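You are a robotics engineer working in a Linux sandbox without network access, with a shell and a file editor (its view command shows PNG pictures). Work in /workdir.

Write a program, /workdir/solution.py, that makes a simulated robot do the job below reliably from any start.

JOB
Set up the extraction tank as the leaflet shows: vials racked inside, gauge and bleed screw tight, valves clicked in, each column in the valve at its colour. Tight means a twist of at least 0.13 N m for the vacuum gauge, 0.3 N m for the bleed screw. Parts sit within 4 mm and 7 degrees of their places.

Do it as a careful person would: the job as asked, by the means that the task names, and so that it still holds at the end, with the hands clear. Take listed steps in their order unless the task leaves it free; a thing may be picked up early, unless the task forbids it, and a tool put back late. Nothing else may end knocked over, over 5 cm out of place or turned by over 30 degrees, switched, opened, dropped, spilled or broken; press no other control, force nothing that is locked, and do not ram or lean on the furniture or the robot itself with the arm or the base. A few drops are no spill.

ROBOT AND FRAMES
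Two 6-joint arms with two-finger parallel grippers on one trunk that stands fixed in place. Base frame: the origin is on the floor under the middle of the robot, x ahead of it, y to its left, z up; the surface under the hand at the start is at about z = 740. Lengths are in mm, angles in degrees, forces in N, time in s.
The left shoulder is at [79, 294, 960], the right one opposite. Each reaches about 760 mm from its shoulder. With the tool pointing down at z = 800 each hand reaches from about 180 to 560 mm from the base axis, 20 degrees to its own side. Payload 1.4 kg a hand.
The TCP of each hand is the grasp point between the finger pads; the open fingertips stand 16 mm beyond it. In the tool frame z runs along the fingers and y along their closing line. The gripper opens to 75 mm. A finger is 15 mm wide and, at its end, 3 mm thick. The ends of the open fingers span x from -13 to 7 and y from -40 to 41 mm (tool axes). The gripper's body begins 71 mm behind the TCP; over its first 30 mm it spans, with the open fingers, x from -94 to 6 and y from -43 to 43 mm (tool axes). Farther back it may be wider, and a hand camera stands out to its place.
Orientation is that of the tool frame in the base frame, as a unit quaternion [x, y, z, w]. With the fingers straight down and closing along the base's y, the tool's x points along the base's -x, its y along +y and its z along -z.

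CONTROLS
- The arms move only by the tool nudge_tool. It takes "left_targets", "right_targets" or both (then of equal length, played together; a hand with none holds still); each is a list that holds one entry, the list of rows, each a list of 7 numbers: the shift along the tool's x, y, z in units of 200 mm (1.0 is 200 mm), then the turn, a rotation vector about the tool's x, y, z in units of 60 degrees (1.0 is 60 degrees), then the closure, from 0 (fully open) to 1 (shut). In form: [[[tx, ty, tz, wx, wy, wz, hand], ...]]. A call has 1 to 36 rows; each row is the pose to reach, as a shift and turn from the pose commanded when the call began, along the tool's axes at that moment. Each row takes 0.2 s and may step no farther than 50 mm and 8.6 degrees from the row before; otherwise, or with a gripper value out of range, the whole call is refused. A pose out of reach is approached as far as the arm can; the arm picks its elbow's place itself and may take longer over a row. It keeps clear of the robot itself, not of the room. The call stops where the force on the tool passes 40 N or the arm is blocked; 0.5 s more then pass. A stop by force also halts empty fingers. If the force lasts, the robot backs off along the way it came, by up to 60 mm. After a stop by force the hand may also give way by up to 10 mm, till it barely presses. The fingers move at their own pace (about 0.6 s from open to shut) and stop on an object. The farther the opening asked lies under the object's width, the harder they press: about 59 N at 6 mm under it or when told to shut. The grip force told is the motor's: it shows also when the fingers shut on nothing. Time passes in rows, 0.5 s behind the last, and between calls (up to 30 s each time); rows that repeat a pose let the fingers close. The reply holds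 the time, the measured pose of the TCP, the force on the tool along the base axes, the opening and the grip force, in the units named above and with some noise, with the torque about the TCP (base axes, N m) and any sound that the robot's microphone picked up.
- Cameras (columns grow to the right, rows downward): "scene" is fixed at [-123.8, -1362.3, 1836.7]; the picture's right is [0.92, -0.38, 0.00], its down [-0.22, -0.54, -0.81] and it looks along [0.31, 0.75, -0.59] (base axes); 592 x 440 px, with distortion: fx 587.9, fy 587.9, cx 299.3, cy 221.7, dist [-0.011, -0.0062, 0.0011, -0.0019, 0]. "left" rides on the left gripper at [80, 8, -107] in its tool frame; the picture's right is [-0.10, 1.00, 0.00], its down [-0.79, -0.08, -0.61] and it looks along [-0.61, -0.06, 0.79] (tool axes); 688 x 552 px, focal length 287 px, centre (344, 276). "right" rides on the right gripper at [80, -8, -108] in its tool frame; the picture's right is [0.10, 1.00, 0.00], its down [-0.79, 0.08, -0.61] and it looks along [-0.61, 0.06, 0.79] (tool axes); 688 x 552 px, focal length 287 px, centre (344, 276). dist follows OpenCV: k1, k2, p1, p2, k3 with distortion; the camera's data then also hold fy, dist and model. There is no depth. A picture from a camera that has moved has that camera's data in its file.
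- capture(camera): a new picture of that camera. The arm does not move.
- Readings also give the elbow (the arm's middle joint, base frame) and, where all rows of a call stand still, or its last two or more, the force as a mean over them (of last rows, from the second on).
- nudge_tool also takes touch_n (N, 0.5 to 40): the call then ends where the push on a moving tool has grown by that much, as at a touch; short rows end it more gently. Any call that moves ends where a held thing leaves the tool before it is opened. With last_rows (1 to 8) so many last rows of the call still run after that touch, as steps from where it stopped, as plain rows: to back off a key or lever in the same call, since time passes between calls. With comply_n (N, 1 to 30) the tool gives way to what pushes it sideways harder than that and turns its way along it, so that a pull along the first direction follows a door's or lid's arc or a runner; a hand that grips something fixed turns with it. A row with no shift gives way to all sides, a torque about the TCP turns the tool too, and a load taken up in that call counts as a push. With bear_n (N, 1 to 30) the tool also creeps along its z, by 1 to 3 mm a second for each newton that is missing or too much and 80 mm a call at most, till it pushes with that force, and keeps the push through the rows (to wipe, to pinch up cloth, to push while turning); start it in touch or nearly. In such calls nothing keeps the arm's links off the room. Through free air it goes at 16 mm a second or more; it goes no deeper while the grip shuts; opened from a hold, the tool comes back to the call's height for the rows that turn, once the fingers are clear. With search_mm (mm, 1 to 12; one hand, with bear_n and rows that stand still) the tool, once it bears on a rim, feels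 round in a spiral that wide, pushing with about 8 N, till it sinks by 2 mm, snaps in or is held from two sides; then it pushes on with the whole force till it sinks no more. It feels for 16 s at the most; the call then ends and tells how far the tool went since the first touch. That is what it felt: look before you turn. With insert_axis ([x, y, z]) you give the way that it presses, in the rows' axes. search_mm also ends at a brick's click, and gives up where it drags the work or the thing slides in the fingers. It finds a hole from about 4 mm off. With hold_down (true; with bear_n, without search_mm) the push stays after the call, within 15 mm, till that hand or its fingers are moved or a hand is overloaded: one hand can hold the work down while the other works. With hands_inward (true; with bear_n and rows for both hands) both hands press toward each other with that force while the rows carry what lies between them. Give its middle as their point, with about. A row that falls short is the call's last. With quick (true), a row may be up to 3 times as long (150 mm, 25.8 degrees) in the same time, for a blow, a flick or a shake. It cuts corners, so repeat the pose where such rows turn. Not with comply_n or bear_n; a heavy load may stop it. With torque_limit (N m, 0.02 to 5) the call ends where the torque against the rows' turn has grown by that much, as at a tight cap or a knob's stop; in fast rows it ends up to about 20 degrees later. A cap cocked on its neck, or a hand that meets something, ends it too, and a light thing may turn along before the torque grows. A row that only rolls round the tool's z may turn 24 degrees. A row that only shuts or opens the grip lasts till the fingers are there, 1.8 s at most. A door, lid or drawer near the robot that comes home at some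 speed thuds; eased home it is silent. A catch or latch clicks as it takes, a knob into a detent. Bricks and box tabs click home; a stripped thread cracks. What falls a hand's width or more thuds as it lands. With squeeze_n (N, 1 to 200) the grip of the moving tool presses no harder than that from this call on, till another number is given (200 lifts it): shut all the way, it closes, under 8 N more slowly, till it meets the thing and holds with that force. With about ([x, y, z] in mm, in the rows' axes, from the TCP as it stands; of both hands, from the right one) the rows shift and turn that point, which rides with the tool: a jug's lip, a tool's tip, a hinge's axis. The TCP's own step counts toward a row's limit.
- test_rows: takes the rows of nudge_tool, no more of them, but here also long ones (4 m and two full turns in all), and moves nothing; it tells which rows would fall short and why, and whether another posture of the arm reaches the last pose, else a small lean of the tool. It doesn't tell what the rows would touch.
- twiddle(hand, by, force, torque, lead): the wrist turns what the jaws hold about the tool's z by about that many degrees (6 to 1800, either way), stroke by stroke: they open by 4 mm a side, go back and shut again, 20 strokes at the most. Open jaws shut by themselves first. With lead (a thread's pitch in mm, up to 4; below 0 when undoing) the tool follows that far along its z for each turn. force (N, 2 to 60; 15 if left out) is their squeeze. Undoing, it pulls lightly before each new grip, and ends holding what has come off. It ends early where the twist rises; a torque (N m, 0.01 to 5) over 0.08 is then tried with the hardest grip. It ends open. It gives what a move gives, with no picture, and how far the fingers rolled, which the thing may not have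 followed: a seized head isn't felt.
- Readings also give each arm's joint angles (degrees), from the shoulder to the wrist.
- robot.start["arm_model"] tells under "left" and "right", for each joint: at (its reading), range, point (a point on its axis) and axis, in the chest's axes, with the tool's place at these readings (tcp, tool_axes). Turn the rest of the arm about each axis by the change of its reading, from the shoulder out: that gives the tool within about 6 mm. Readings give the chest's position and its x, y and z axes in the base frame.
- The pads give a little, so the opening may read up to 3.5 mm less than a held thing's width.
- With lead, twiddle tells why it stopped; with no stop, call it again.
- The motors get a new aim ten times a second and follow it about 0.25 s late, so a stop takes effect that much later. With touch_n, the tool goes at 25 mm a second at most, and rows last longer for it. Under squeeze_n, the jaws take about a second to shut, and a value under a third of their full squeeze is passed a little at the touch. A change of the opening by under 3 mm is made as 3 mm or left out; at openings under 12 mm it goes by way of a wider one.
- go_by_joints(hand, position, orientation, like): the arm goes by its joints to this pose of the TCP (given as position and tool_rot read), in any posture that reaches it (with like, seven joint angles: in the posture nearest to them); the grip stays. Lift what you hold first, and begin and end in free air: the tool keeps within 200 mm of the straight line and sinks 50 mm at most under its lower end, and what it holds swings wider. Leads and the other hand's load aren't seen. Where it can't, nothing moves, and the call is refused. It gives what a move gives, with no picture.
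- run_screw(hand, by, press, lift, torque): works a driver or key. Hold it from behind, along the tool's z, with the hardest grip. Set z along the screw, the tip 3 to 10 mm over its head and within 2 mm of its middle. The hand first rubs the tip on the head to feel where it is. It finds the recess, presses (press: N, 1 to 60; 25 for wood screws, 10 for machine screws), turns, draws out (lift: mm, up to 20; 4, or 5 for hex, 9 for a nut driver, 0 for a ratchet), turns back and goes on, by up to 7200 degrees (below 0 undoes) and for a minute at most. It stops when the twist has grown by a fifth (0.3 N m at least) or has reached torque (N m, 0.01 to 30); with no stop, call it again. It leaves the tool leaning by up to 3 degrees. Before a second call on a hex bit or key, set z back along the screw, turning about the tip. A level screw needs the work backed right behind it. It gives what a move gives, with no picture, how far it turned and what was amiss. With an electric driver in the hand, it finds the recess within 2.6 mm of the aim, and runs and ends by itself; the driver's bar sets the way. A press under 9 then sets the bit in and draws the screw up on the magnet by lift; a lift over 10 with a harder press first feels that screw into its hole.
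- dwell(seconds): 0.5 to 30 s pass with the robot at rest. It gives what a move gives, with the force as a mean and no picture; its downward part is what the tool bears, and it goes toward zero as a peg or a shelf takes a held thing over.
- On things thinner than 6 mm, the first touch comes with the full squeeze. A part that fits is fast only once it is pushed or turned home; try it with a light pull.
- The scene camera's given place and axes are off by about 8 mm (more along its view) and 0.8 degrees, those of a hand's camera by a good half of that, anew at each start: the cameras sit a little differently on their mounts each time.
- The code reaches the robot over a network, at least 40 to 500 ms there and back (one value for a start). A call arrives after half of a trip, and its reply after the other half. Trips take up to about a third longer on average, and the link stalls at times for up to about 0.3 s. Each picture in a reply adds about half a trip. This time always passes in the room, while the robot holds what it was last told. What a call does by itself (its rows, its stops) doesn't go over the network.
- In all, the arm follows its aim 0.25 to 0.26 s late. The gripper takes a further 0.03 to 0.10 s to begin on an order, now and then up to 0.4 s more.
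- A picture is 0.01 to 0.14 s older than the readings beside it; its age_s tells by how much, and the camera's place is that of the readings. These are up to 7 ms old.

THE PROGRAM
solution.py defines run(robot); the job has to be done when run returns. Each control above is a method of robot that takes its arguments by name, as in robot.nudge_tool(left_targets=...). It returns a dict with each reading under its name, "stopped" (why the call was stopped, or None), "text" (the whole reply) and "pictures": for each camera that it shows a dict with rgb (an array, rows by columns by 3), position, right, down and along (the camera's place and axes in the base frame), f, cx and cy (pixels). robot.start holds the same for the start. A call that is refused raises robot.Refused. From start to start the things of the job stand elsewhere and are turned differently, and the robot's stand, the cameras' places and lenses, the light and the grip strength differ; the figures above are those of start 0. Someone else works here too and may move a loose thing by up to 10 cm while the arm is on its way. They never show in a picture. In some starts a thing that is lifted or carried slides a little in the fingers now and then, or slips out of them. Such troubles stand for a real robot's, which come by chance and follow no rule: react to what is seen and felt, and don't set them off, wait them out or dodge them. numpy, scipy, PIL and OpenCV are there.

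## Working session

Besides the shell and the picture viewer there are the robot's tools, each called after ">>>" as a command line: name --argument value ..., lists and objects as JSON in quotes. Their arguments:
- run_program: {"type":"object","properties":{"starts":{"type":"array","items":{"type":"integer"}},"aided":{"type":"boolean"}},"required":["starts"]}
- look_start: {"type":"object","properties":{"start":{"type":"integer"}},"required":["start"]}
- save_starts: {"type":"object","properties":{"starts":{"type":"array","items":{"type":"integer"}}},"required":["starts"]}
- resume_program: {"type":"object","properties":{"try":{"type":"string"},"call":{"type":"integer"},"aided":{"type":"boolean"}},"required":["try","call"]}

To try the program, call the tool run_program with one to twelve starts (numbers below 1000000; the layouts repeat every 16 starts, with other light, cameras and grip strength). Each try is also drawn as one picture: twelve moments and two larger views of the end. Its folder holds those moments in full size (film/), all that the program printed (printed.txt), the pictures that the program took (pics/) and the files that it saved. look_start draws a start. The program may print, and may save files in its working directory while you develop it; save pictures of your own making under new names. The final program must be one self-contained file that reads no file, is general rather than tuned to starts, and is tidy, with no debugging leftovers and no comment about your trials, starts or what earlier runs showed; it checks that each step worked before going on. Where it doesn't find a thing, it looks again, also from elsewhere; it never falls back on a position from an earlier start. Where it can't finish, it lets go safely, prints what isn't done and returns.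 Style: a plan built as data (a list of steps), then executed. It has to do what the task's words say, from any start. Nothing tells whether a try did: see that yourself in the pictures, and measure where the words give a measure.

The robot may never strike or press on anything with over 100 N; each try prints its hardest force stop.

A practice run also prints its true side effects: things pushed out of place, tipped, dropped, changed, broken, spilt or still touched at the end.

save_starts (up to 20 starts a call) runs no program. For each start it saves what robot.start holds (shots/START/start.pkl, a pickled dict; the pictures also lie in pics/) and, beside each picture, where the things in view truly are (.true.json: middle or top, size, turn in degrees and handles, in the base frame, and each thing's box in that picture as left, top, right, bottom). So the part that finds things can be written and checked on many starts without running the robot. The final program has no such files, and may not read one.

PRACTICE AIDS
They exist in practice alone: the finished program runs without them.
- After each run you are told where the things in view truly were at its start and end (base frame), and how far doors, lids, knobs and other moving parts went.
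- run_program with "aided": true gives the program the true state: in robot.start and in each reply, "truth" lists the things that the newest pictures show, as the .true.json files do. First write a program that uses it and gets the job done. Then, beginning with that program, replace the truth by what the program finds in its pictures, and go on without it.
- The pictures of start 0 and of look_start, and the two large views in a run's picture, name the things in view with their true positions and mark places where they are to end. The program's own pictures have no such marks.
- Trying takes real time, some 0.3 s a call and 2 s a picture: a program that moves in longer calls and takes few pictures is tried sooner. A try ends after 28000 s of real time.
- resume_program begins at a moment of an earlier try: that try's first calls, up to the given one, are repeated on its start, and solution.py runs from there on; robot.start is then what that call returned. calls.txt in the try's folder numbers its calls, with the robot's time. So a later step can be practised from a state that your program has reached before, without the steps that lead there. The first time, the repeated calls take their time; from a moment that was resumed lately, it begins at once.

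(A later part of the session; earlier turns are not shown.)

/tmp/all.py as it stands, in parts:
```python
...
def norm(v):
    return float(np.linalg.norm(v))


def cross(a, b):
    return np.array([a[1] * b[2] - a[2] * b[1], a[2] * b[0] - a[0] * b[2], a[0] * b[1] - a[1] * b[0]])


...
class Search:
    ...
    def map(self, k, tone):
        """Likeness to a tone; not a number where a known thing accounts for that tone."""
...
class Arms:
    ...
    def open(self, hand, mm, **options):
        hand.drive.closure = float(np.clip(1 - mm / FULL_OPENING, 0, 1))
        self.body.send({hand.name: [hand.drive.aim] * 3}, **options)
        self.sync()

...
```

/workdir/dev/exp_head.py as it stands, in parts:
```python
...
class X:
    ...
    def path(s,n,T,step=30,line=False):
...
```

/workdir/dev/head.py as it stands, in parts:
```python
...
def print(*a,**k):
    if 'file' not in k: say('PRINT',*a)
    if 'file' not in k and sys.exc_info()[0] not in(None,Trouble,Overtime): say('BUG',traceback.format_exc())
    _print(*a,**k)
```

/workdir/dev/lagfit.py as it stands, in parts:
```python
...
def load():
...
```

View /workdir/v/a.png

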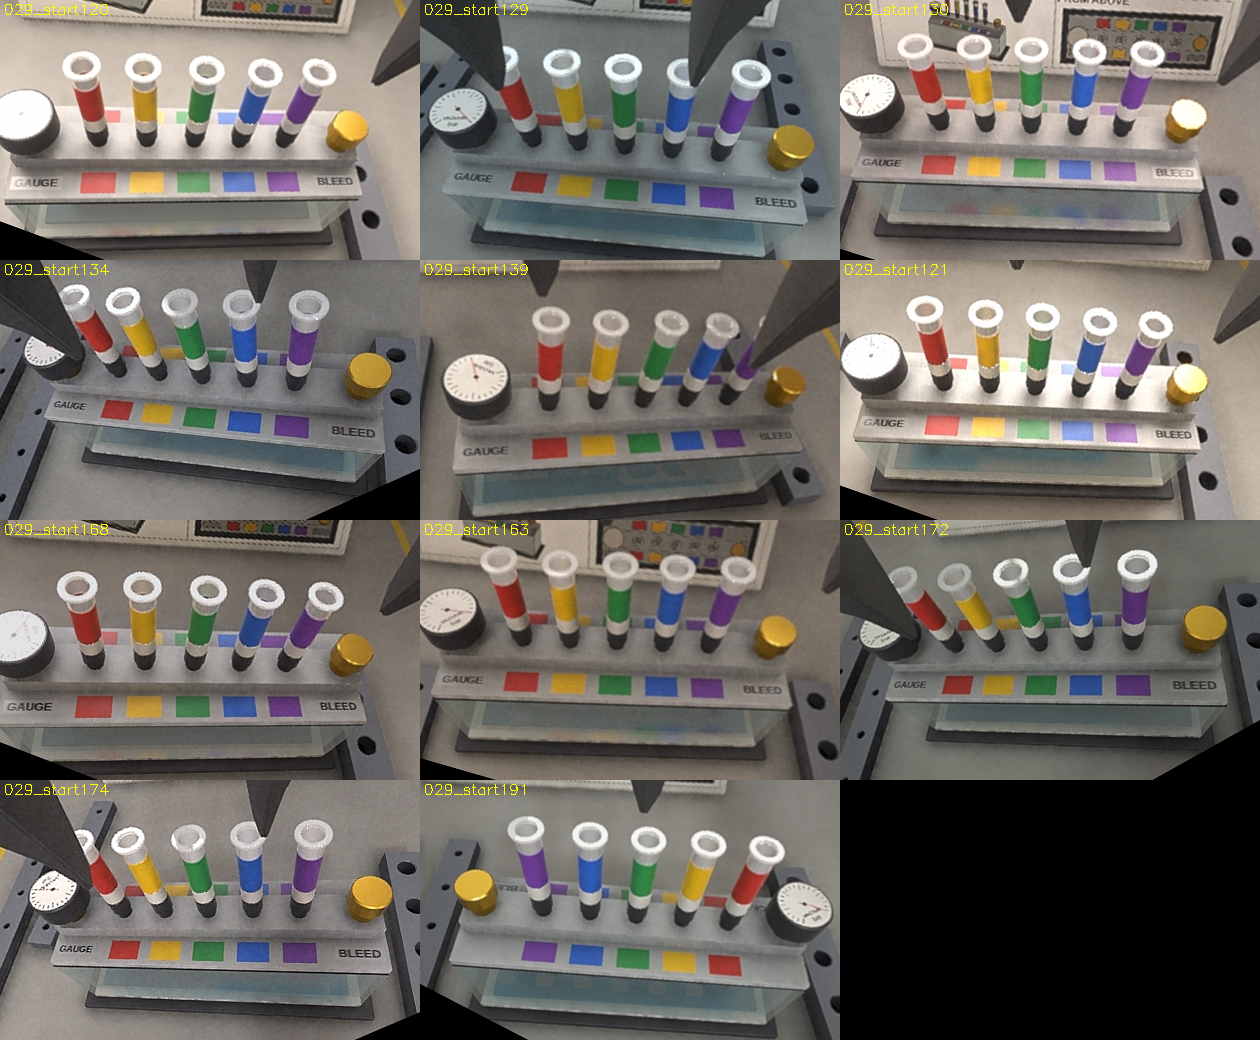

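```bash
cd /workdir; cat src/i_job.py
```

```text
# ---------------------------------------------------------------- the job

HANDY = 400                                       # where the tank is best worked on, ahead of the robot
NEAREST = 222                                     # any nearer, and the robot's body hinders the hands at the rack or the lid


class Job:
    """The steps of the leaflet. Each one looks at what is done already, so it can be run again."""

    def __init__(self, robot):
        self.body = Body(robot)
        self.belief = Belief(self.body, robot.start["pictures"])
        self.arms = Arms(self.body, self.belief)
        self.eyes = Eyes(self.body, self.belief, self.arms)
        self.hands = Hands(self.body, self.belief, self.arms, self.eyes)
        self.parts = self.eyes.parts
        self.tank, self.rack, self.lid = (self.parts[kind][0] for kind in ("tank", "rack", "lid"))

    def survey(self):
        if self.belief.edge is None:
            self.eyes.survey()
        for thing in (self.tank, self.rack):
            self.eyes.review(thing)

    def berth(self, thing, wanted, sliding, stuck):
        """The frame nearest to a wanted x that a long thing can take, and the small parts that are in its way."""
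        start, others = thing.pose(), [other for other in self.belief.known() if other.parent is None and other is not thing]
        outline = Shape(brick(thing.shape.half[0], thing.shape.half[1], (-10, 200), "black"))
        clouds = [apply(other.pose(), other.shape.cloud) for other in others]
        fixed = np.array([other.big or other in stuck for other in others])
        R = spin(90 * np.sign(start[1, 0]))
        best = abs(start[0, 3] - wanted) - 8, start, []
        for aside in range(-40, 41, 5):
            for x in np.linspace(wanted, start[0, 3], int(abs(start[0, 3] - wanted) / 3) + 1):
                if abs(x - wanted) > best[0]:
                    break
                goal = frame([x, start[1, 3] + aside, BENCH], R)
                way = [inverse(blend(start, goal, s)) for s in (np.linspace(0.3, 1, 4) if sliding else [1])]
                touched = np.array([min(outline.distance(apply(T, cloud)).min() for T in way) for cloud in clouds]) < 6 + 2 * sliding
                if not (touched & fixed).any():
                    cost = abs(x - wanted) + 0.15 * abs(aside) + 15 * touched.sum()
                    if cost < best[0]:
                        best = cost, goal, [other for other, hit in zip(others, touched) if hit]
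                    break
        return best[1:]

    def lane(self, places):
        return np.abs(places[:, 1] - self.tank.middle()[1]) < 200

    def draw_tank(self, farthest):
        """Makes room in front of the tank and slides it toward the robot; the foremost part gives way only for a farthest x."""
        self.eyes.review(self.tank)
        row = [thing for thing in (self.rack, self.lid) if thing.parent is None and thing.middle()[0] < self.tank.middle()[0]]
        row = sorted(row, key=lambda thing: thing.middle()[0]) + [self.tank]
        gaps = [a.shape.half[1] + b.shape.half[1] + 10 for a, b in zip(row, row[1:])]
        wanted = np.clip(row[0].middle()[0] + sum(gaps) if gaps else HANDY, HANDY, farthest)
        if self.tank.pose()[0, 3] < wanted + 20:
            return
        stuck = []
        for k, thing in enumerate(row):
            for _ in range(7):
                self.eyes.review(thing)
                now, front = thing.pose()[0, 3], self.belief.edge + 0.55 * thing.shape.half[1]
                goal, in_the_way = self.berth(thing, max(min(now, wanted - sum(gaps[k:])), front, NEAREST), thing is self.tank, stuck)
                if abs(now - goal[0, 3]) < 10:
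                    break
                if in_the_way:
                    stuck += [other for other in in_the_way
                              if not (self.lane(other.middle()[None])[0] and self.hands.put_aside(other, self.lane, self.port(0)))]
                elif thing is self.tank:
                    self.hands.draw(thing, goal)
                else:
                    self.hands.move(thing, Seat(None, goal, 8))

    def in_tank(self, thing, height, depth, slack, farthest):
        """Sees to it that the rack or the lid is in the tank, whichever way round it lies now.

        A tank that is out of reach for that, or beyond a farthest x, is drawn nearer first."""
        self.eyes.review(thing)
        flipped, ahead = thing.pose()[:3, 0] @ self.tank.pose()[:3, 0] < 0, self.tank.middle()[0]
        seat = Seat(self.tank, frame([0, 0, height], spin(180 * flipped)), depth, slack)
        if thing.parent is None and (ahead > farthest or not Planner(self.belief, thing, TIGHTEST).plan(seat)):
            self.draw_tank(np.clip(ahead - 25, HANDY, farthest - 45))
        self.hands.bring(thing, seat)

    def from_left(self, k):
        """The number of the port that is the kth from the robot's left."""
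        return k if self.lid.pose()[1, 0] < 0 else len(SLOTS) - 1 - k

    def port(self, k):
        return Seat(self.lid, frame([SLOTS[self.from_left(k)], 0, 15.6]), 10, 8.8, "snap")

    def bring_one(self, kind, seat):
        """Sees to it that one of several like things is in a seat, taking the handiest that can be got."""
        def bother(thing):
            if thing.lost:
                return np.inf
            if thing.fast or thing.parent is seat.host:
                return 0
            return thing.middle()[0] + 300 * (thing.pose()[2, 2] < 0.9) + 100 * len(thing.failed)

        free = [thing for thing in self.parts[kind] if thing.goal is None or gap(thing.goal.frame, seat.frame)[0] < 1]
        for thing in free:
            thing.goal = None
        *first, last = sorted(free, key=bother)[:2]
        for thing in first:
            try:
                return self.hands.bring(thing, seat)
            except Trouble as trouble:
                if thing.parent is seat.host:
                    raise
                print("Taking another %s, since %s." % (kind, trouble))
                thing.goal = None
                self.hands.recover()
        self.hands.bring(last, seat)

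    def set_rack(self):
        self.in_tank(self.rack, 13.5, 80, 5.5, 495)

    def rack_vial(self, k):
        self.bring_one("vial", Seat(self.rack, frame([SLOTS[k], 0, 5]), 46.7, 4))

    def set_lid(self):
        self.in_tank(self.lid, 88.5, 6, 3.3, HANDY + 45)

    def screw_on(self, kind, x, slack):
        thing, seat = self.parts[kind][0], Seat(self.lid, frame([x, 0, 26]), 11, slack, "thread")
        self.set_lid()
        self.hands.bring(thing, seat)
        self.hands.tighten(thing, seat)

    def click_valve(self, k):
        self.set_lid()
        self.bring_one("valve", self.port(k))

    def set_column(self, k):
        """The row is filled from its far end, so that no column is carried over another or hidden by it."""
        self.set_lid()
        k = self.from_left(len(SLOTS) - 1 - k)
        self.hands.bring(self.parts[COLOURS[k]][0], Seat(self.lid, frame([SLOTS[k], 0, 38.6]), 9, 4.5))

    def inspect(self, *kinds):
        """Looks the tank over from several sides, and puts right what isn't in its place."""
        for _ in range(3):
            place = apply(self.tank.pose(), 100 * UP)
            views = self.eyes.circle(self.eyes.nearest_hand(place), self.tank, place)
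            sights = self.eyes.sights(views)
            amiss = [thing for kind in kinds for thing in self.parts[kind]
                     if not (is_seated(thing, thing.goal) and is_shown(thing, sights)) or self.eyes.slide(views, thing)]
            for thing in amiss:
                self.eyes.relocate(thing)
            amiss = [thing for thing in amiss if not is_seated(thing, thing.goal)]
            if not amiss:
                return
            for thing in amiss:
                self.hands.bring(thing, thing.goal)
        raise Trouble("the %s doesn't stay in its place" % amiss[0].name)

    def stand_clear(self):
        self.hands.recover()
        for hand in self.belief.hands.values():
            self.arms.park(hand)


PLAN = [
    ("finding the parts", Job.survey),
    ("drawing the tank within reach", Job.draw_tank, 470),
    ("the rack in the tank", Job.set_rack),
    ("drawing the tank nearer", Job.draw_tank, HANDY),
    *[("vial %d in the rack" % (k + 1), Job.rack_vial, k) for k in range(5)],
    ("checking the vials", Job.inspect, "rack", "vial"),
    ("the lid on the tank", Job.set_lid),
    ("the vacuum gauge screwed tight", Job.screw_on, "gauge", -STUD, 7),
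    ("the bleed screw screwed tight", Job.screw_on, "screw", STUD, 11),
    *[("valve %d clicked in" % (k + 1), Job.click_valve, k) for k in range(5)],
    *[("column %d in its valve" % (k + 1), Job.set_column, k) for k in range(5)],
    ("checking the lid and the columns", Job.inspect, "lid", *COLOURS),
]


def perform(job, words, action, *arguments):
    """Runs a step, up to three times, whatever goes wrong in it; says whether it has worked."""
    for _ in range(3):
        try:
            job.hands.recover()
            action(job, *arguments)
            return True
        except Exception as trouble:
            print("Trouble with %s: %s." % (words, trouble))
    return False


def run(robot):
    job = Job(robot)
    done = next((k for k, step in enumerate(PLAN) if not perform(job, *step)), len(PLAN))
    perform(job, "standing clear", Job.stand_clear)
    if done < len(PLAN):
        print("Not done: %s." % "; ".join(step[0] for step in PLAN[done:]))
    else:
        print("The tank is set up.")
```

```bash
cd /workdir; export OPENBLAS_NUM_THREADS=1; ls runs/029_start129 runs/029_start129/pics | head -30; sed -n 1,12p runs/029_start129/calls.txt; cat src/f_eyes.py
```

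```text
runs/029_start129:
calls.txt
film
film.png
pics
printed.txt
solution.py

runs/029_start129/pics:
000_left.json
000_left.png
000_right.json
000_right.png
000_scene.json
000_scene.png
004_right.json
004_right.png
007_right.json
007_right.png
009_right.json
009_right.png
012_right.json
012_right.png
014_right.json
014_right.png
017_right.json
017_right.png
021_left.json
021_left.png
023_left.json
1 3.9 s nudge_tool
2 8.3 s nudge_tool
3 8.4 s capture
4 13.4 s nudge_tool
5 13.5 s capture
6 15.8 s nudge_tool
7 15.9 s capture
8 18.6 s nudge_tool
9 18.7 s capture
10 23.5 s nudge_tool
11 23.6 s capture
12 26.1 s nudge_tool

# ---------------------------------------------------------------- looking

PARTS = {"lid": 1, "rack": 1, "tank": 1, "strip": 2, "tray": 1, "vial": 5, "gauge": 1, "screw": 1, "valve": 5,
         **dict.fromkeys(COLOURS, 1)}
SIGHT = np.array([-0.34, 0.0, 0.94])              # a line of sight that passes under the fingers, in the tool frame

PROOF = 0.65                                      # the share of its edges that a small thing has to show when it is found
EVERYWHERE = [[-np.inf] * 2, [np.inf] * 2]
SWINGS = [0, -8, 8, -16, 16, -24, 24]             # degrees by which a long thing may have swung between the pads

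# Looks for the left hand, mirrored for the right: where to (the later ones from the lid), yaw, pitch and height of the hand.
FIRST_LOOKS = [((450, 50), -22, 8, 230), ((350, 60), -55, 0, 230), ((520, 40), -20, 25, 230), ((430, -60), -45, 10, 230),
               ((430, 200), 0, 10, 230)]
ROUND_LOOKS = [((-60, 265), 0, 10, 165), ((105, 255), -15, 20, 160), ((20, 160), -60, 20, 165), ((-60, 290), 35, 15, 170),
               ((20, 70), -5, 30, 180)]
EXTRA_LOOKS = [((150, 170), -10, 30, 160), ((-150, 170), -70, 5, 160), ((0, 230), -100, 10, 160), ((60, 340), 20, 25, 180),
               ((-110, 330), 70, 10, 170), ((-130, 0), -30, 5, 160), ((130, 0), -35, 35, 170)]


class Eyes:
    """Takes pictures and keeps the belief in step with them."""

    def __init__(self, body, belief, arms):
        self.body, self.belief, self.arms = body, belief, arms
        self.parts = {kind: [belief.add(kind) for _ in range(count)] for kind, count in PARTS.items()}
        self.random = np.random.default_rng(0)

    def snap(self, hand):
        picture = self.body.robot.capture(camera=hand.name)["pictures"][hand.name]
        return View(self.belief, hand, picture, self.body.readings())

    def vantage(self, hand, target, yaw, pitch, height):
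        """A posture from which a point is well in view: the asked one, or else one in easier reach or one farther off."""
        R = tool((0, 0, 0), yaw, pitch)[:3, :3]
        place, sight = target - R @ hand.camera.local[:3, 3], R @ SIGHT
        place += sight * (BENCH + height - place[2]) / sight[2]
        easy = hand.chain.points[0] + 300 * unit((target - hand.chain.points[0]) * [1, 1, 0])
        easy = np.array([max(easy[0], 300), easy[1], 950])
        room = Room(self.belief, hand)
        for spot in (*np.linspace(place, easy, 25), *np.linspace(place, place - 150 * sight, 11)[1:]):
            q = hand.solve(frame(spot, R))
            if q is not None and hand.leeway(q) > 3 and room.passage(q, FULL_OPENING) > 15:
                return q
        return None

    def views_of(self, hand, looks, origin=(0, 0, 0)):
        """Pictures from a list of looks that is given for the left hand."""
        for (x, y), yaw, pitch, height in looks:
            self.arms.park(self.belief.other(hand))
            target = np.array([origin[0] + x, origin[1] + hand.side * y, max(origin[2], BENCH + 10)])
            q = self.vantage(hand, target, hand.side * yaw, pitch, height)
            if q is not None:
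                self.arms.travel(hand, q, None if hand.held else FULL_OPENING)
                yield self.snap(hand)

    def absorb(self, view, doubt=None, moving=True):
        """Fits all known things that a picture shows; gives the share of each one's edges that is there."""
        belief, camera, shares = self.belief, view.hand.camera, {}
        belief.advance(view.readings)
        for thing in sorted(belief.known(), key=lambda thing: -thing.shape.radius):
            if norm(thing.middle() - camera.pose()[:3, 3]) > (600 if thing.big else 420):
                continue
            wide = belief.doubt(thing, camera) + spread(1.5, 0.4 if thing.big else 2) if doubt is None else doubt
            fit = Fit(view, thing, thing.pose(), wide, belief.scene(thing))
            if thing is view.hand.held and (fit.support < 0.75 or belief.surprise(fit) > 20):
                fit = self.fit_slid(view, fit)
            if fit.amount > (25 if thing.big else 8):
                behind_glass = thing.root().kind == "tank" and thing.kind in ("rack", "vial")
                shares[thing] = fit.support + 0.15 * behind_glass
                if fit.support > 0.55:
                    jolted = belief.surprise(fit) > 30
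                    if moving and thing.parent is None:
                        belief.loosen(thing, resting_doubt(thing, 2 if jolted else 0.1, 0.3), thing.middle())
                    elif moving and jolted and fit.support > 0.65:
                        belief.loosen(thing, seated_doubt(thing, 1.5), thing.middle())
                    if belief.surprise(fit) < 40:
                        belief.update(fit)
        return shares

    def fit_slid(self, view, fit):
        """Tries whether a held thing has slid or swung in the fingers; gives the fit to go by."""
        belief, thing, cov = self.belief, fit.thing, self.belief.cov.copy()
        pads, closing = view.hand.pose()[:3, 3], view.hand.pose()[:3, 1]
        surprising = fit.support > 0.72 and belief.surprise(fit) > 20
        belief.loosen(thing, spread([5, 1, 5], [4, 4, 2]) if thing.big else grip_doubt(5, 12), pads)
        doubt = fit.doubt + belief.doubt(thing, view.hand.camera)
        swings = SWINGS if thing.big else [0] if fit.support > 0.6 else 2 * np.array(SWINGS[:5])
        swung = [twisted(thing.pose(), np.r_[0, 0, 0, np.radians(angle) * closing], pads) for angle in swings]
        slid = max((Fit(view, thing, T, doubt, belief.scene(thing)) for T in swung), key=lambda fit: fit.support)
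        # A slide along the line of sight hardly shows, so it takes more proof.
        unseen = abs(slid.moved[:3] @ unit(thing.middle() - fit.eye[:3, 3])) * (not thing.big)
        if surprising or slid.support > max(0.7 - 0.1 * thing.big, fit.support + 0.1 + 0.015 * unseen):
            belief.loosen(thing, grip_doubt(0, 12 * thing.big), pads)
            return max(fit, slid, key=lambda fit: fit.support)
        belief.cov = cov
        return fit

    def check_ends(self, view, thing):
        """From afar a valve, a column or the screw looks much the same end for end; tries which way round it is."""
        belief, (_, margin, least), flip = self.belief, ENDS[thing.kind], end_for_end(thing.kind)
        doubt = belief.doubt(thing, view.hand.camera) + spread(1.5, 3)
        same, flipped = (Fit(view, thing, thing.pose() @ T, doubt, belief.scene(thing)) for T in (np.eye(4), flip))
        surplus = flipped.support - same.support - margin
        if surplus > 0 and flipped.support > 0.72 - 0.4 * surplus and min(same.amount, flipped.amount) > least:
            thing.local = thing.local @ flip
            belief.reset(thing, 0.0)
            belief.loosen(thing, spread(1.5, 3), thing.middle())

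    def slide_of(self, views, thing, mover, axis, slides):
        """How far some pictures show a thing to have slid with a mover; it is tried at several slides along an axis."""
        belief, start, along, rated = self.belief, mover.local, np.r_[axis, 0, 0, 0], [(0.45, 0.0)]
        scatter = spread(1.5, 0.4 + 2 * axis[2]) + 5.5 ** 2 * np.outer(along, along)
        for slide in slides:
            mover.local, fits = shifted(start, slide * axis), []
            for view in views:
                belief.advance(view.readings)
                fits.append(Fit(view, thing, thing.pose(), belief.doubt(thing, view.hand.camera) + scatter, belief.scene(thing)))
            amounts, supports, moves = np.array([(fit.amount, fit.support, fit.moved @ along) for fit in fits]).T
            if amounts.sum() > (25 if thing.big else 12) and supports.any():
                rated.append((np.average(supports, weights=amounts) - 0.07 * (slide != 0),
                              slide + np.average(moves, weights=amounts * supports)))
        mover.local = start
        return max(rated)[1]

    def has_come_along(self, hand, host):
        """Whether a host has been drawn up by the thing that was to be lifted out of it."""
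        return self.slide_of([self.snap(hand)], host, host, UP, range(0, 60, 12)) > 6

    def slide(self, views, thing):
        """A long thing pushed along its length looks much the same, and so does a vial at any height in its hole.

        Gives what has moved in such a way and by how much, or None."""
        if thing.big:
            axis = unit(thing.pose()[:3, 0] * [1, 1, 0])
            slide = self.slide_of(views, thing, thing.root(), axis, SLOTS)
            return (thing.root(), slide * axis) if abs(slide) > 8 else None
        if thing.kind == "vial" and thing.parent is not None:
            bottom = 5 - thing.local[2, 3]
            slide = max(bottom, self.slide_of(views, thing, thing, UP, [mm for mm in range(-36, 48, 12) if mm > bottom - 8]))
            return (thing, slide * UP) if abs(slide) > (5 if len(views) > 1 else 11) else None
        return None

    def follow_slide(self, views, thing):
        """Takes it in if some pictures show that a thing has slid; says whether they do."""
        if slide := self.slide(views, thing):
            mover, shift = slide
            doubt = resting_doubt(mover, 4) if mover.big else seated_doubt(mover, 2)
            self.belief.put(mover, shifted(mover.pose(), shift), doubt, mover.parent)
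        return bool(slide)

    def look(self, hand, wanted=None):
        if hand.held:
            self.belief.loosen(hand.held, grip_doubt(0.6, 1.2), hand.pose()[:3, 3])
        view = self.snap(hand)
        if wanted is not None and self.slide([view], wanted):
            return {wanted: 0.0}
        for thing in self.belief.known():
            loose = thing.parent is None and is_reversible(thing.kind, thing.pose()) if thing.kind in COLOURS else not thing.fast
            if thing.kind in ENDS and loose and norm(thing.middle() - view.eye()[:3, 3]) < 230:
                self.check_ends(view, thing)
        shares = self.absorb(view)
        for thing, share in shares.items():
            thing.misses = thing.misses + 1 if share < (0.55 if isinstance(thing.parent, Hand) else 0.3) else 0
        return shares

    def side_look(self, hand, place):
        """Has the other hand look from the side at what a hand holds over a place."""
        belief, seer, foot = self.belief, self.belief.other(hand), hand.held.pose()[:3, 3]
        points, own = np.array([place + 2 * UP, foot + 3 * UP, hand.held.middle()]), unit(foot - hand.camera.pose()[:3, 3])
        scene, options = belief.scene(hand.held), []
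        for yaw, pitch in product(range(-110, 31, 20), (20, 42)):
            q = self.vantage(seer, foot, seer.side * yaw, pitch, foot[2] - BENCH + 125 - pitch)
            if q is not None:
                eye = seer.forward(q)[0] @ seer.camera.local
                rays, way = unit(points - eye[:3, 3]), norm(foot - eye[:3, 3])
                hidden = cast(scene + [(seer.shape, seer.forward(q)[0])], eye[:3, 3], rays)[0] < way - 25
                if not hidden[1] and (rays @ eye[:3, 2] > 0.8).all():
                    options.append((norm(cross(own, rays[1])) * norm(rays[1, :2]) / way / (1 + hidden.sum()), q))
        if options:
            self.arms.travel(seer, max(options, key=lambda option: option[0])[1], FULL_OPENING)
            belief.loosen(hand.held, grip_doubt(0.8, 1.5), hand.pose()[:3, 3])
            self.look(seer)
            self.arms.park(seer)

    def nearest_hand(self, place):
        """The hand on the side of a place, unless that one is holding something."""
        hand = self.belief.hands["left" if place[1] > 0 else "right"]
        return self.belief.other(hand) if hand.held else hand

    def circle(self, hand, thing, place=None):
        """Pictures of a thing, or of a place on it, from the three sides with the nearest and most open view."""
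        place, options, views = thing.middle() if place is None else place, [], []
        self.arms.park(self.belief.other(hand))
        points, scene = apply(thing.pose(), thing.shape.extremes), [] if thing.big else self.belief.scene(thing, hand)
        points = (points + thing.middle()) / 2
        for yaw in (0, -55, 55, -100, 100, -145, 145):
            q = self.vantage(hand, place, heading(place - hand.chain.points[0]) + yaw, 15 if yaw else 10, place[2] - BENCH + 140)
            if q is not None:
                eye = hand.forward(q)[0] @ hand.camera.local
                way, askance = norm(place - eye[:3, 3]), np.degrees(np.arccos(unit(place - eye[:3, 3]) @ eye[:3, 2]))
                hidden = np.mean(cast(scene, eye[:3, 3], unit(points - eye[:3, 3]))[0] < np.linalg.norm(points - eye[:3, 3], axis=1) - 3)
                options.append((way / 100 + 2 * hidden + max(0, askance - 25) / 8 + abs(yaw) / 200, yaw, q))
        for _, _, q in sorted(sorted(options, key=lambda option: option[0])[:3], key=lambda option: option[1]):
            self.arms.travel(hand, q, None if hand.held else FULL_OPENING)
            views.append(self.snap(hand))
        return views

    def sights(self, views, **options):
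        """Takes in some pictures; gives for each the shares of the things that it shows."""
        sights = [self.absorb(view, **options) for view in views]
        self.arms.sync()
        return sights

    def review(self, wanted):
        """Looks for any loose thing that the last pictures have failed to show, and for a wanted one if it is lost."""
        for thing in self.belief.known():
            if thing.misses > 1 and thing.parent is None and thing is not wanted:
                self.relocate(thing, far=False)
        if wanted.local is None:
            self.comb(wanted, self.belief.hands["right"])
        elif wanted.root().lost:
            self.relocate(wanted.root())

    def relocate(self, thing, hand=None, far=True):
        """Looks for a thing that may not be where it is believed to be: first close by, then all over the bench."""
        belief, last = self.belief, thing.middle()
        hand, thing.misses = hand or self.nearest_hand(last), 0
        views, doubted = self.circle(hand, thing), not thing.lost
        if doubted:
            self.follow_slide(views, thing)
        sights = self.sights(views)
        if doubted and not is_shown(thing, sights) and thing.parent is not None:
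            if is_shown(thing.root(), sights) or is_shown(thing.parent, sights):
                belief.loosen(thing, seated_doubt(thing, 4), last)
            else:
                self.relocate(thing.root(), hand)
                views = self.circle(hand, thing)
            sights = self.sights(views)
        if thing.lost or not is_shown(thing, sights):
            belief.lose(thing)
            before = thing.local
            found = self.seek(thing, views, within(last[:2] + [[-130], [130]])) and self.bears_out(thing, views)
            if far and not found:
                self.comb(thing, hand)
            elif not found:
                thing.local = before
                thing.lost = not (thing.big and doubted)
        self.arms.sync()

    def comb(self, thing, hand):
        """Looks for a lost thing all over the job's part of the bench; the second time round, less proof will do."""
        belief = self.belief
        for proof in (PROOF, PROOF - 0.1):
            origin = np.r_[self.random.uniform(-40, 40, 2) + [belief.area[:, 0].mean(), self.parts["lid"][0].middle()[1]], 0]
            views, phantoms = [], []
            for (looks, farther), seer in product(((ROUND_LOOKS, 0), (EXTRA_LOOKS, 50)), (hand, belief.other(hand))):
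                for view in self.views_of(seer, looks, origin):
                    self.absorb(view)
                    views = views[-9:] + [view]
                box = belief.area + [[0, -130 - farther], [60 + farther, 130 + farther]]
                box[0, 0] = belief.edge + 8 - 2 * farther
                for _ in range(2):
                    if not self.seek(thing, views, within(box, phantoms)):
                        break
                    phantoms.append(thing.middle()[:2])
                    if self.bears_out(thing, views, proof):
                        return
        self.arms.sync()
        raise Trouble("the %s is nowhere to be seen" % thing.name)

    def bears_out(self, thing, views, proof=PROOF):
        """Whether close pictures, which are added to some others, show a thing that was found in those; if not, it is lost again."""
        belief = self.belief
        self.sights(views, moving=False)
        hand, close, sights = self.nearest_hand(thing.middle()), [], []
        for seer in (hand, belief.other(hand)):
            if seer is hand or not seer.held and is_shown(thing, sights, 0.38) and not is_shown(thing, sights, proof=proof):
                close += self.circle(seer, thing)
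                sights += self.sights(close[len(sights):])
        views += close
        if thing.big and self.follow_slide(close, thing):
            sights = self.sights(close)
        if not is_shown(thing, sights, proof=proof):
            belief.lose(thing)
            self.seek(thing, close, within(thing.middle()[:2] + [[-30], [30]]))
            if not is_shown(thing, self.sights(close, moving=False), 0.68, proof):
                belief.lose(thing)
                return False
        if belief.area is not None:
            belief.area = np.sort(np.vstack([belief.area, thing.middle()[:2]]), 0)[[0, -1]]
        return True

    def seek(self, thing, views, zone):
        """Looks in some pictures for a lost thing: by what it carries, in its seat, on the bench and on top of other things."""
        belief, seat = self.belief, thing.goal
        load = [other for other in belief.things if other.big and other.parent is thing]
        if load:
            top = max(load, key=lambda other: other.local[2, 3])
            for seen in Search(belief, views, Relief([], top.pose()[2, 3] - BENCH)).find({top.kind: 1}, zone, True):
                T = min((seen.local @ frame(R=spin(angle)) for angle in (0, 180)), key=lambda T: gap(T, top.pose())[1])
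                T = T @ inverse(top.local)
                belief.put(thing, frame([*T[:2, 3], BENCH], spin(heading(T[:3, 0]))), spread([4, 4, 0.3], [0.15, 0.15, 1.5]))
            return not thing.lost
        if seat and seat.host and not seat.host.root().lost:
            search, mouth = Search(belief, views), seat_frame(seat)[2, 3] + seat.depth
            seen, support = max((search.verify(thing.kind, shifted(seat_frame(seat), height * UP), mouth - BENCH)
                                 for height in (0, seat.slack - 2)), key=lambda pair: pair[1])
            if support > 0.55 - 0.12 * thing.big and is_in(seen, seat._replace(slack=seat.slack + 5)):
                belief.put(thing, seen.local, seated_doubt(thing, 2), seat.host)
                thing.sunk_to = mouth
                return True
        thing.fast = False
        return not self.find([thing], views, zone, (None, Relief(belief.known())))

    def find(self, things, views, zone, reliefs=(None,)):
        """Looks in some pictures for things that are lost; gives those that stay so."""
        for thorough, relief in product((False, True), reliefs):
            kinds = [thing.kind for thing in things]
            wanted = {kind: kinds.count(kind) for kind in kinds}
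            for seen in Search(self.belief, views, relief).find(wanted, zone, thorough) if kinds else ():
                thing = min((thing for thing in things if thing.kind == seen.kind),
                            key=lambda thing: 0 if thing.local is None else norm(thing.middle() - seen.middle()))
                self.belief.put(thing, seen.local, resting_doubt(seen, 4))
                thing.sunk_to = seen.sunk_to
                things = [thing for thing in things if thing.lost]
        return things

    def register(self, hand):
        """Finds the lid with one hand's camera, and from it the gross errors of that arm."""
        belief, lid = self.belief, self.parts["lid"][0]
        for view in self.views_of(hand, FIRST_LOOKS):
            self.fit_fingers(view)
            known, lid.lost = not lid.lost, True
            found = Search(belief, [view]).candidates("lid", 2, within_reach)
            lid.lost = not known
            belief.advance(view.readings)
            for score, T, _ in found[:1]:
                along = np.r_[unit(T[:3, 3] - view.eye()[:3, 3]), 0, 0, 0]
                fit = Fit(view, lid, T, spread(3, 3.5) + 15 ** 2 * np.outer(along, along), belief.scene(lid))
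                if fit.support > (0.55 if score > 0.26 else 0.78) and fit.amount > 60:
                    if not known:
                        belief.put(lid, T, spread([30, 30, 0.3], [0.15, 0.15, 10]))
                    belief.update(fit)
                    return view
        raise Trouble("the lid is nowhere to be seen")

    def fit_fingers(self, view):
        hand = view.hand
        self.belief.advance(view.readings)
        fit = FingerFit(view, hand, hand.pose(), self.belief.doubt(hand, hand.camera), [])
        if fit.support > 0.7:
            self.belief.update(fit)

    def replay(self, views):
        """Estimates everything anew from the same pictures, now that more is known to be in them."""
        belief = self.belief
        belief.forget_arms()
        for thing in belief.known():
            belief.put(thing, thing.local, resting_doubt(thing, 8))
        for hand in belief.hands.values():
            for view in [view for view in views if view.hand is hand][:2]:
                self.fit_fingers(view)
        return self.sights(views, doubt=spread(2.5, 1), moving=False)

    def survey(self):
        """Finds all parts, and the errors of the arms."""
        belief, lid, views, phantoms = self.belief, self.parts["lid"][0], [], []
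        hands = sorted(belief.hands.values(), key=lambda hand: hand.side)
        for looks in (ROUND_LOOKS, EXTRA_LOOKS, []):
            for hand in hands:
                if looks is ROUND_LOOKS:
                    views.append(self.register(hand))
                for view in self.views_of(hand, looks, lid.middle()):
                    views.append(view)
                    self.absorb(view, moving=False)
            for big in (True, True, False):
                if wanted := [thing for thing in belief.things if thing.lost and thing.big == big]:
                    box = extent(thing for thing in belief.known() if thing.big) + [[-150, -200], [40, 200]]
                    self.find(wanted, views, within(EVERYWHERE if big else box, phantoms))
                    sights = self.replay(views)
                    doubtful = [thing for thing in wanted if not thing.lost and not is_shown(thing, sights, 0.7, PROOF)]
                    if not big:
                        belief.area = area_of([thing for thing in belief.known() if thing not in doubtful])
                    for thing in doubtful:
                        if not self.bears_out(thing, views):
                            phantoms.append(thing.middle()[:2])
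                            belief.forget(thing)
            if not any(thing.lost for thing in belief.things):
                break
        belief.edge = self.front_edge(views)
        belief.area[0, 0] = max(belief.area[0, 0], belief.edge)

    def front_edge(self, views):
        """The x of the bench's edge, a line before the parts that all pictures show at the same place; else that of the parts."""
        (front, right), (_, left) = self.belief.area
        x, y = np.meshgrid(np.arange(front - 110, front + 25), np.arange(right, left, 3), indexing="ij")
        hits = seen = 0
        for view in views:
            pixels, local = view.project(view.eye(), np.dstack([x, y, 0 * x + BENCH]))
            covered = cv2.dilate(np.isfinite(self.belief.rendering(view)[0]).astype(np.float32), np.ones((3, 3)))
            bare = view.inside(pixels) & (local[..., 2] > 30) & (sample(covered, (pixels + 0.5) / COARSE - 0.5) < 0.5)
            bare = cv2.erode(bare.astype(np.float32), np.ones((9, 9)))
            tones = cv2.GaussianBlur(np.log(sample(view.image, pixels) + 0.05), (0, 0), 3, sigmaY=1.5)
            steps = np.linalg.norm(np.gradient(tones, axis=0), axis=2)
            peaks = steps >= np.maximum(cv2.dilate(steps, np.ones((15, 1))), 0.008)
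            hits, seen = hits + bare * cv2.dilate(peaks.astype(np.float32), np.ones((5, 1))), seen + bare
        lines = [(0.5, front)]
        for slope in np.linspace(-0.04, 0.04, 17):
            rows = np.clip(np.round(x - x[0] + slope * (y - y.mean())).astype(int), 0, len(x) - 1)
            shares = np.take_along_axis(hits, rows, 0).sum(1) / (np.take_along_axis(seen, rows, 0).sum(1) + 60)
            lines.append((shares.max(), x[shares.argmax(), 0] + 200 * abs(slope)))
        return max(lines)[1]


def is_shown(thing, sights, least=0.55, proof=0.0):
    """Whether the best two of some pictures bear out where a thing is believed to be.

    From one or two sides much looks like a small loose thing, so for a find the best three have to give some proof."""
    shares = sorted(shares[thing] for shares in sights if thing in shares)
    proven = thing.big or thing.parent is not None or np.mean(sorted(shares + [0.4, 0.4])[-3:]) > proof
    return bool(shares) and np.mean(shares[-2:]) > least and proven


def extent(things):
    corners = np.vstack([apply(thing.pose(), thing.shape.extremes)[:, :2] for thing in things])
    return np.array([corners.min(0), corners.max(0)])


def area_of(things):
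    """The part of the bench that some things take up; a holder's end, which is easily mistaken, doesn't count toward its front."""
    area = extent(things)
    area[0, 0] = extent(thing for thing in things if thing.kind not in HOLDERS)[0, 0]
    return area


def grip_doubt(mm, degrees):
    """A held thing slides between the pads and turns about their closing line."""
    return spread([mm, 0.05 * mm, mm], [0.12 * degrees, degrees, 0.12 * degrees])


def seated_doubt(thing, mm):
    return spread(mm, 70 * mm / (thing.shape.radius + 15))


def within(box, but=()):
    """A zone to search in: a box, less the surroundings of some places."""
    return lambda places: (within_reach(places) & ((places > box[0]) & (places < box[1])).all(1)
                           & (np.linalg.norm(places[:, None] - [(0, 0), *but], axis=2).min(1) > 20))
```

```bash
cd /workdir; export OPENBLAS_NUM_THREADS=1; cat > dev/vialsheet.py <<'EOF'
"""the open tank at the vial inspection: args run:x,y ..."""
import sys,glob,json,os,cv2,numpy as np
out=[]
def cam(f):
    c=json.load(open(f[:-4]+'.json')); R=np.array([c['right'],c['down'],c['along']]); f_=c.get('f',c.get('fx'))
    return np.array([[f_,0,c['cx']],[0,f_,c['cy']],[0,0,1]]),R,np.array(c['position'])
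def warp(f,P):
    K,R,C=cam(f)
    z=(P-C)/np.linalg.norm(P-C); x=np.array([0,-1.,0]); x-=z*(x@z); x/=np.linalg.norm(x); V=np.array([x,np.cross(z,x),z]); F=1.35*np.linalg.norm(P-C)
    H=K@R@V.T@np.linalg.inv([[F,0,210],[0,F,110],[0,0,1]])
    return cv2.warpPerspective(cv2.imread(f),H,(420,220),flags=cv2.WARP_INVERSE_MAP|cv2.INTER_CUBIC),z
for a in sys.argv[1:]:
    run,xy=a.split(':'); P=np.array([*map(float,xy.split(',')),825])
    fs=sorted((f for f in glob.glob(f'/workdir/runs/{run}/pics/*.png') if 'scene' not in f),key=lambda f:int(os.path.basename(f).split('_')[0]))
    high=[]
    for f in fs:
        K,R,C=cam(f); d=P-C
        high.append(C[2]>1040 and R[2]@d/np.linalg.norm(d)>.88 and np.linalg.norm(d)<420)
    trip=[k for k in range(30,len(fs)-2) if all(high[k:k+3])]
    # triples without a lid on the tank (no colour patches near the middle)
    good=[]
    for k in trip:
        ws=[warp(f,P) for f in fs[k:k+3]]
        hs=[cv2.cvtColor(w[70:150,110:310],cv2.COLOR_BGR2HSV) for w,_ in ws]
        col=[((h[...,1]>120)&(h[...,2]>50)&((h[...,0]<75)&(h[...,0]>45))).sum() for h in hs]
        if max(col)<120: good.append(k)
    k=good[-1]
    f=max(fs[k:k+3],key=lambda f:(lambda w,z:(w.max(2)>75).mean()-.5*abs(z[1])-.3*z[2])(*warp(f,P)))
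    w=warp(f,P)[0]; print(run,[os.path.basename(fs[k]) for k in good],len(fs))
    cv2.putText(w,run+' '+os.path.basename(f),(3,14),0,.5,(0,255,255),1); out.append(w)
while len(out)%3: out.append(out[0]*0)
cv2.imwrite('/workdir/v/a.png',np.vstack([np.hstack(out[i:i+3]) for i in range(0,len(out),3)]))
EOF
python dev/vialsheet.py 029_start120:398,-85 029_start129:420,-247 029_start130:429,-19 029_start134:416,-140 029_start139:422,-129 029_start121:409,-52 029_start168:398,-92 029_start163:405,-19 029_start172:414,-142 029_start174:425,-175 029_start191:430,-79
```

```text
029_start120 ['350_right.png', '1022_left.png', '1025_right.png'] 216
029_start129 ['365_right.png'] 193
029_start130 ['275_right.png'] 176
029_start134 ['288_right.png'] 189
029_start139 ['355_right.png'] 198
029_start121 ['351_right.png'] 184
029_start168 ['328_right.png'] 181
029_start163 ['250_right.png'] 173
029_start172 ['277_right.png'] 191
029_start174 ['294_right.png'] 176
029_start191 ['325_right.png'] 214
```

```bash
cd /workdir; export OPENBLAS_NUM_THREADS=1; sed -i 's/k=good\[-1\]/k=good[0]/' dev/vialsheet.py; python dev/vialsheet.py 029_start120:398,-85 029_start129:420,-247 029_start130:429,-19 029_start134:416,-140 029_start139:422,-129 029_start121:409,-52 029_start168:398,-92 029_start163:405,-19 029_start172:414,-142 029_start174:425,-175 029_start191:430,-79 >/dev/null
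```

```text
(no output)
```

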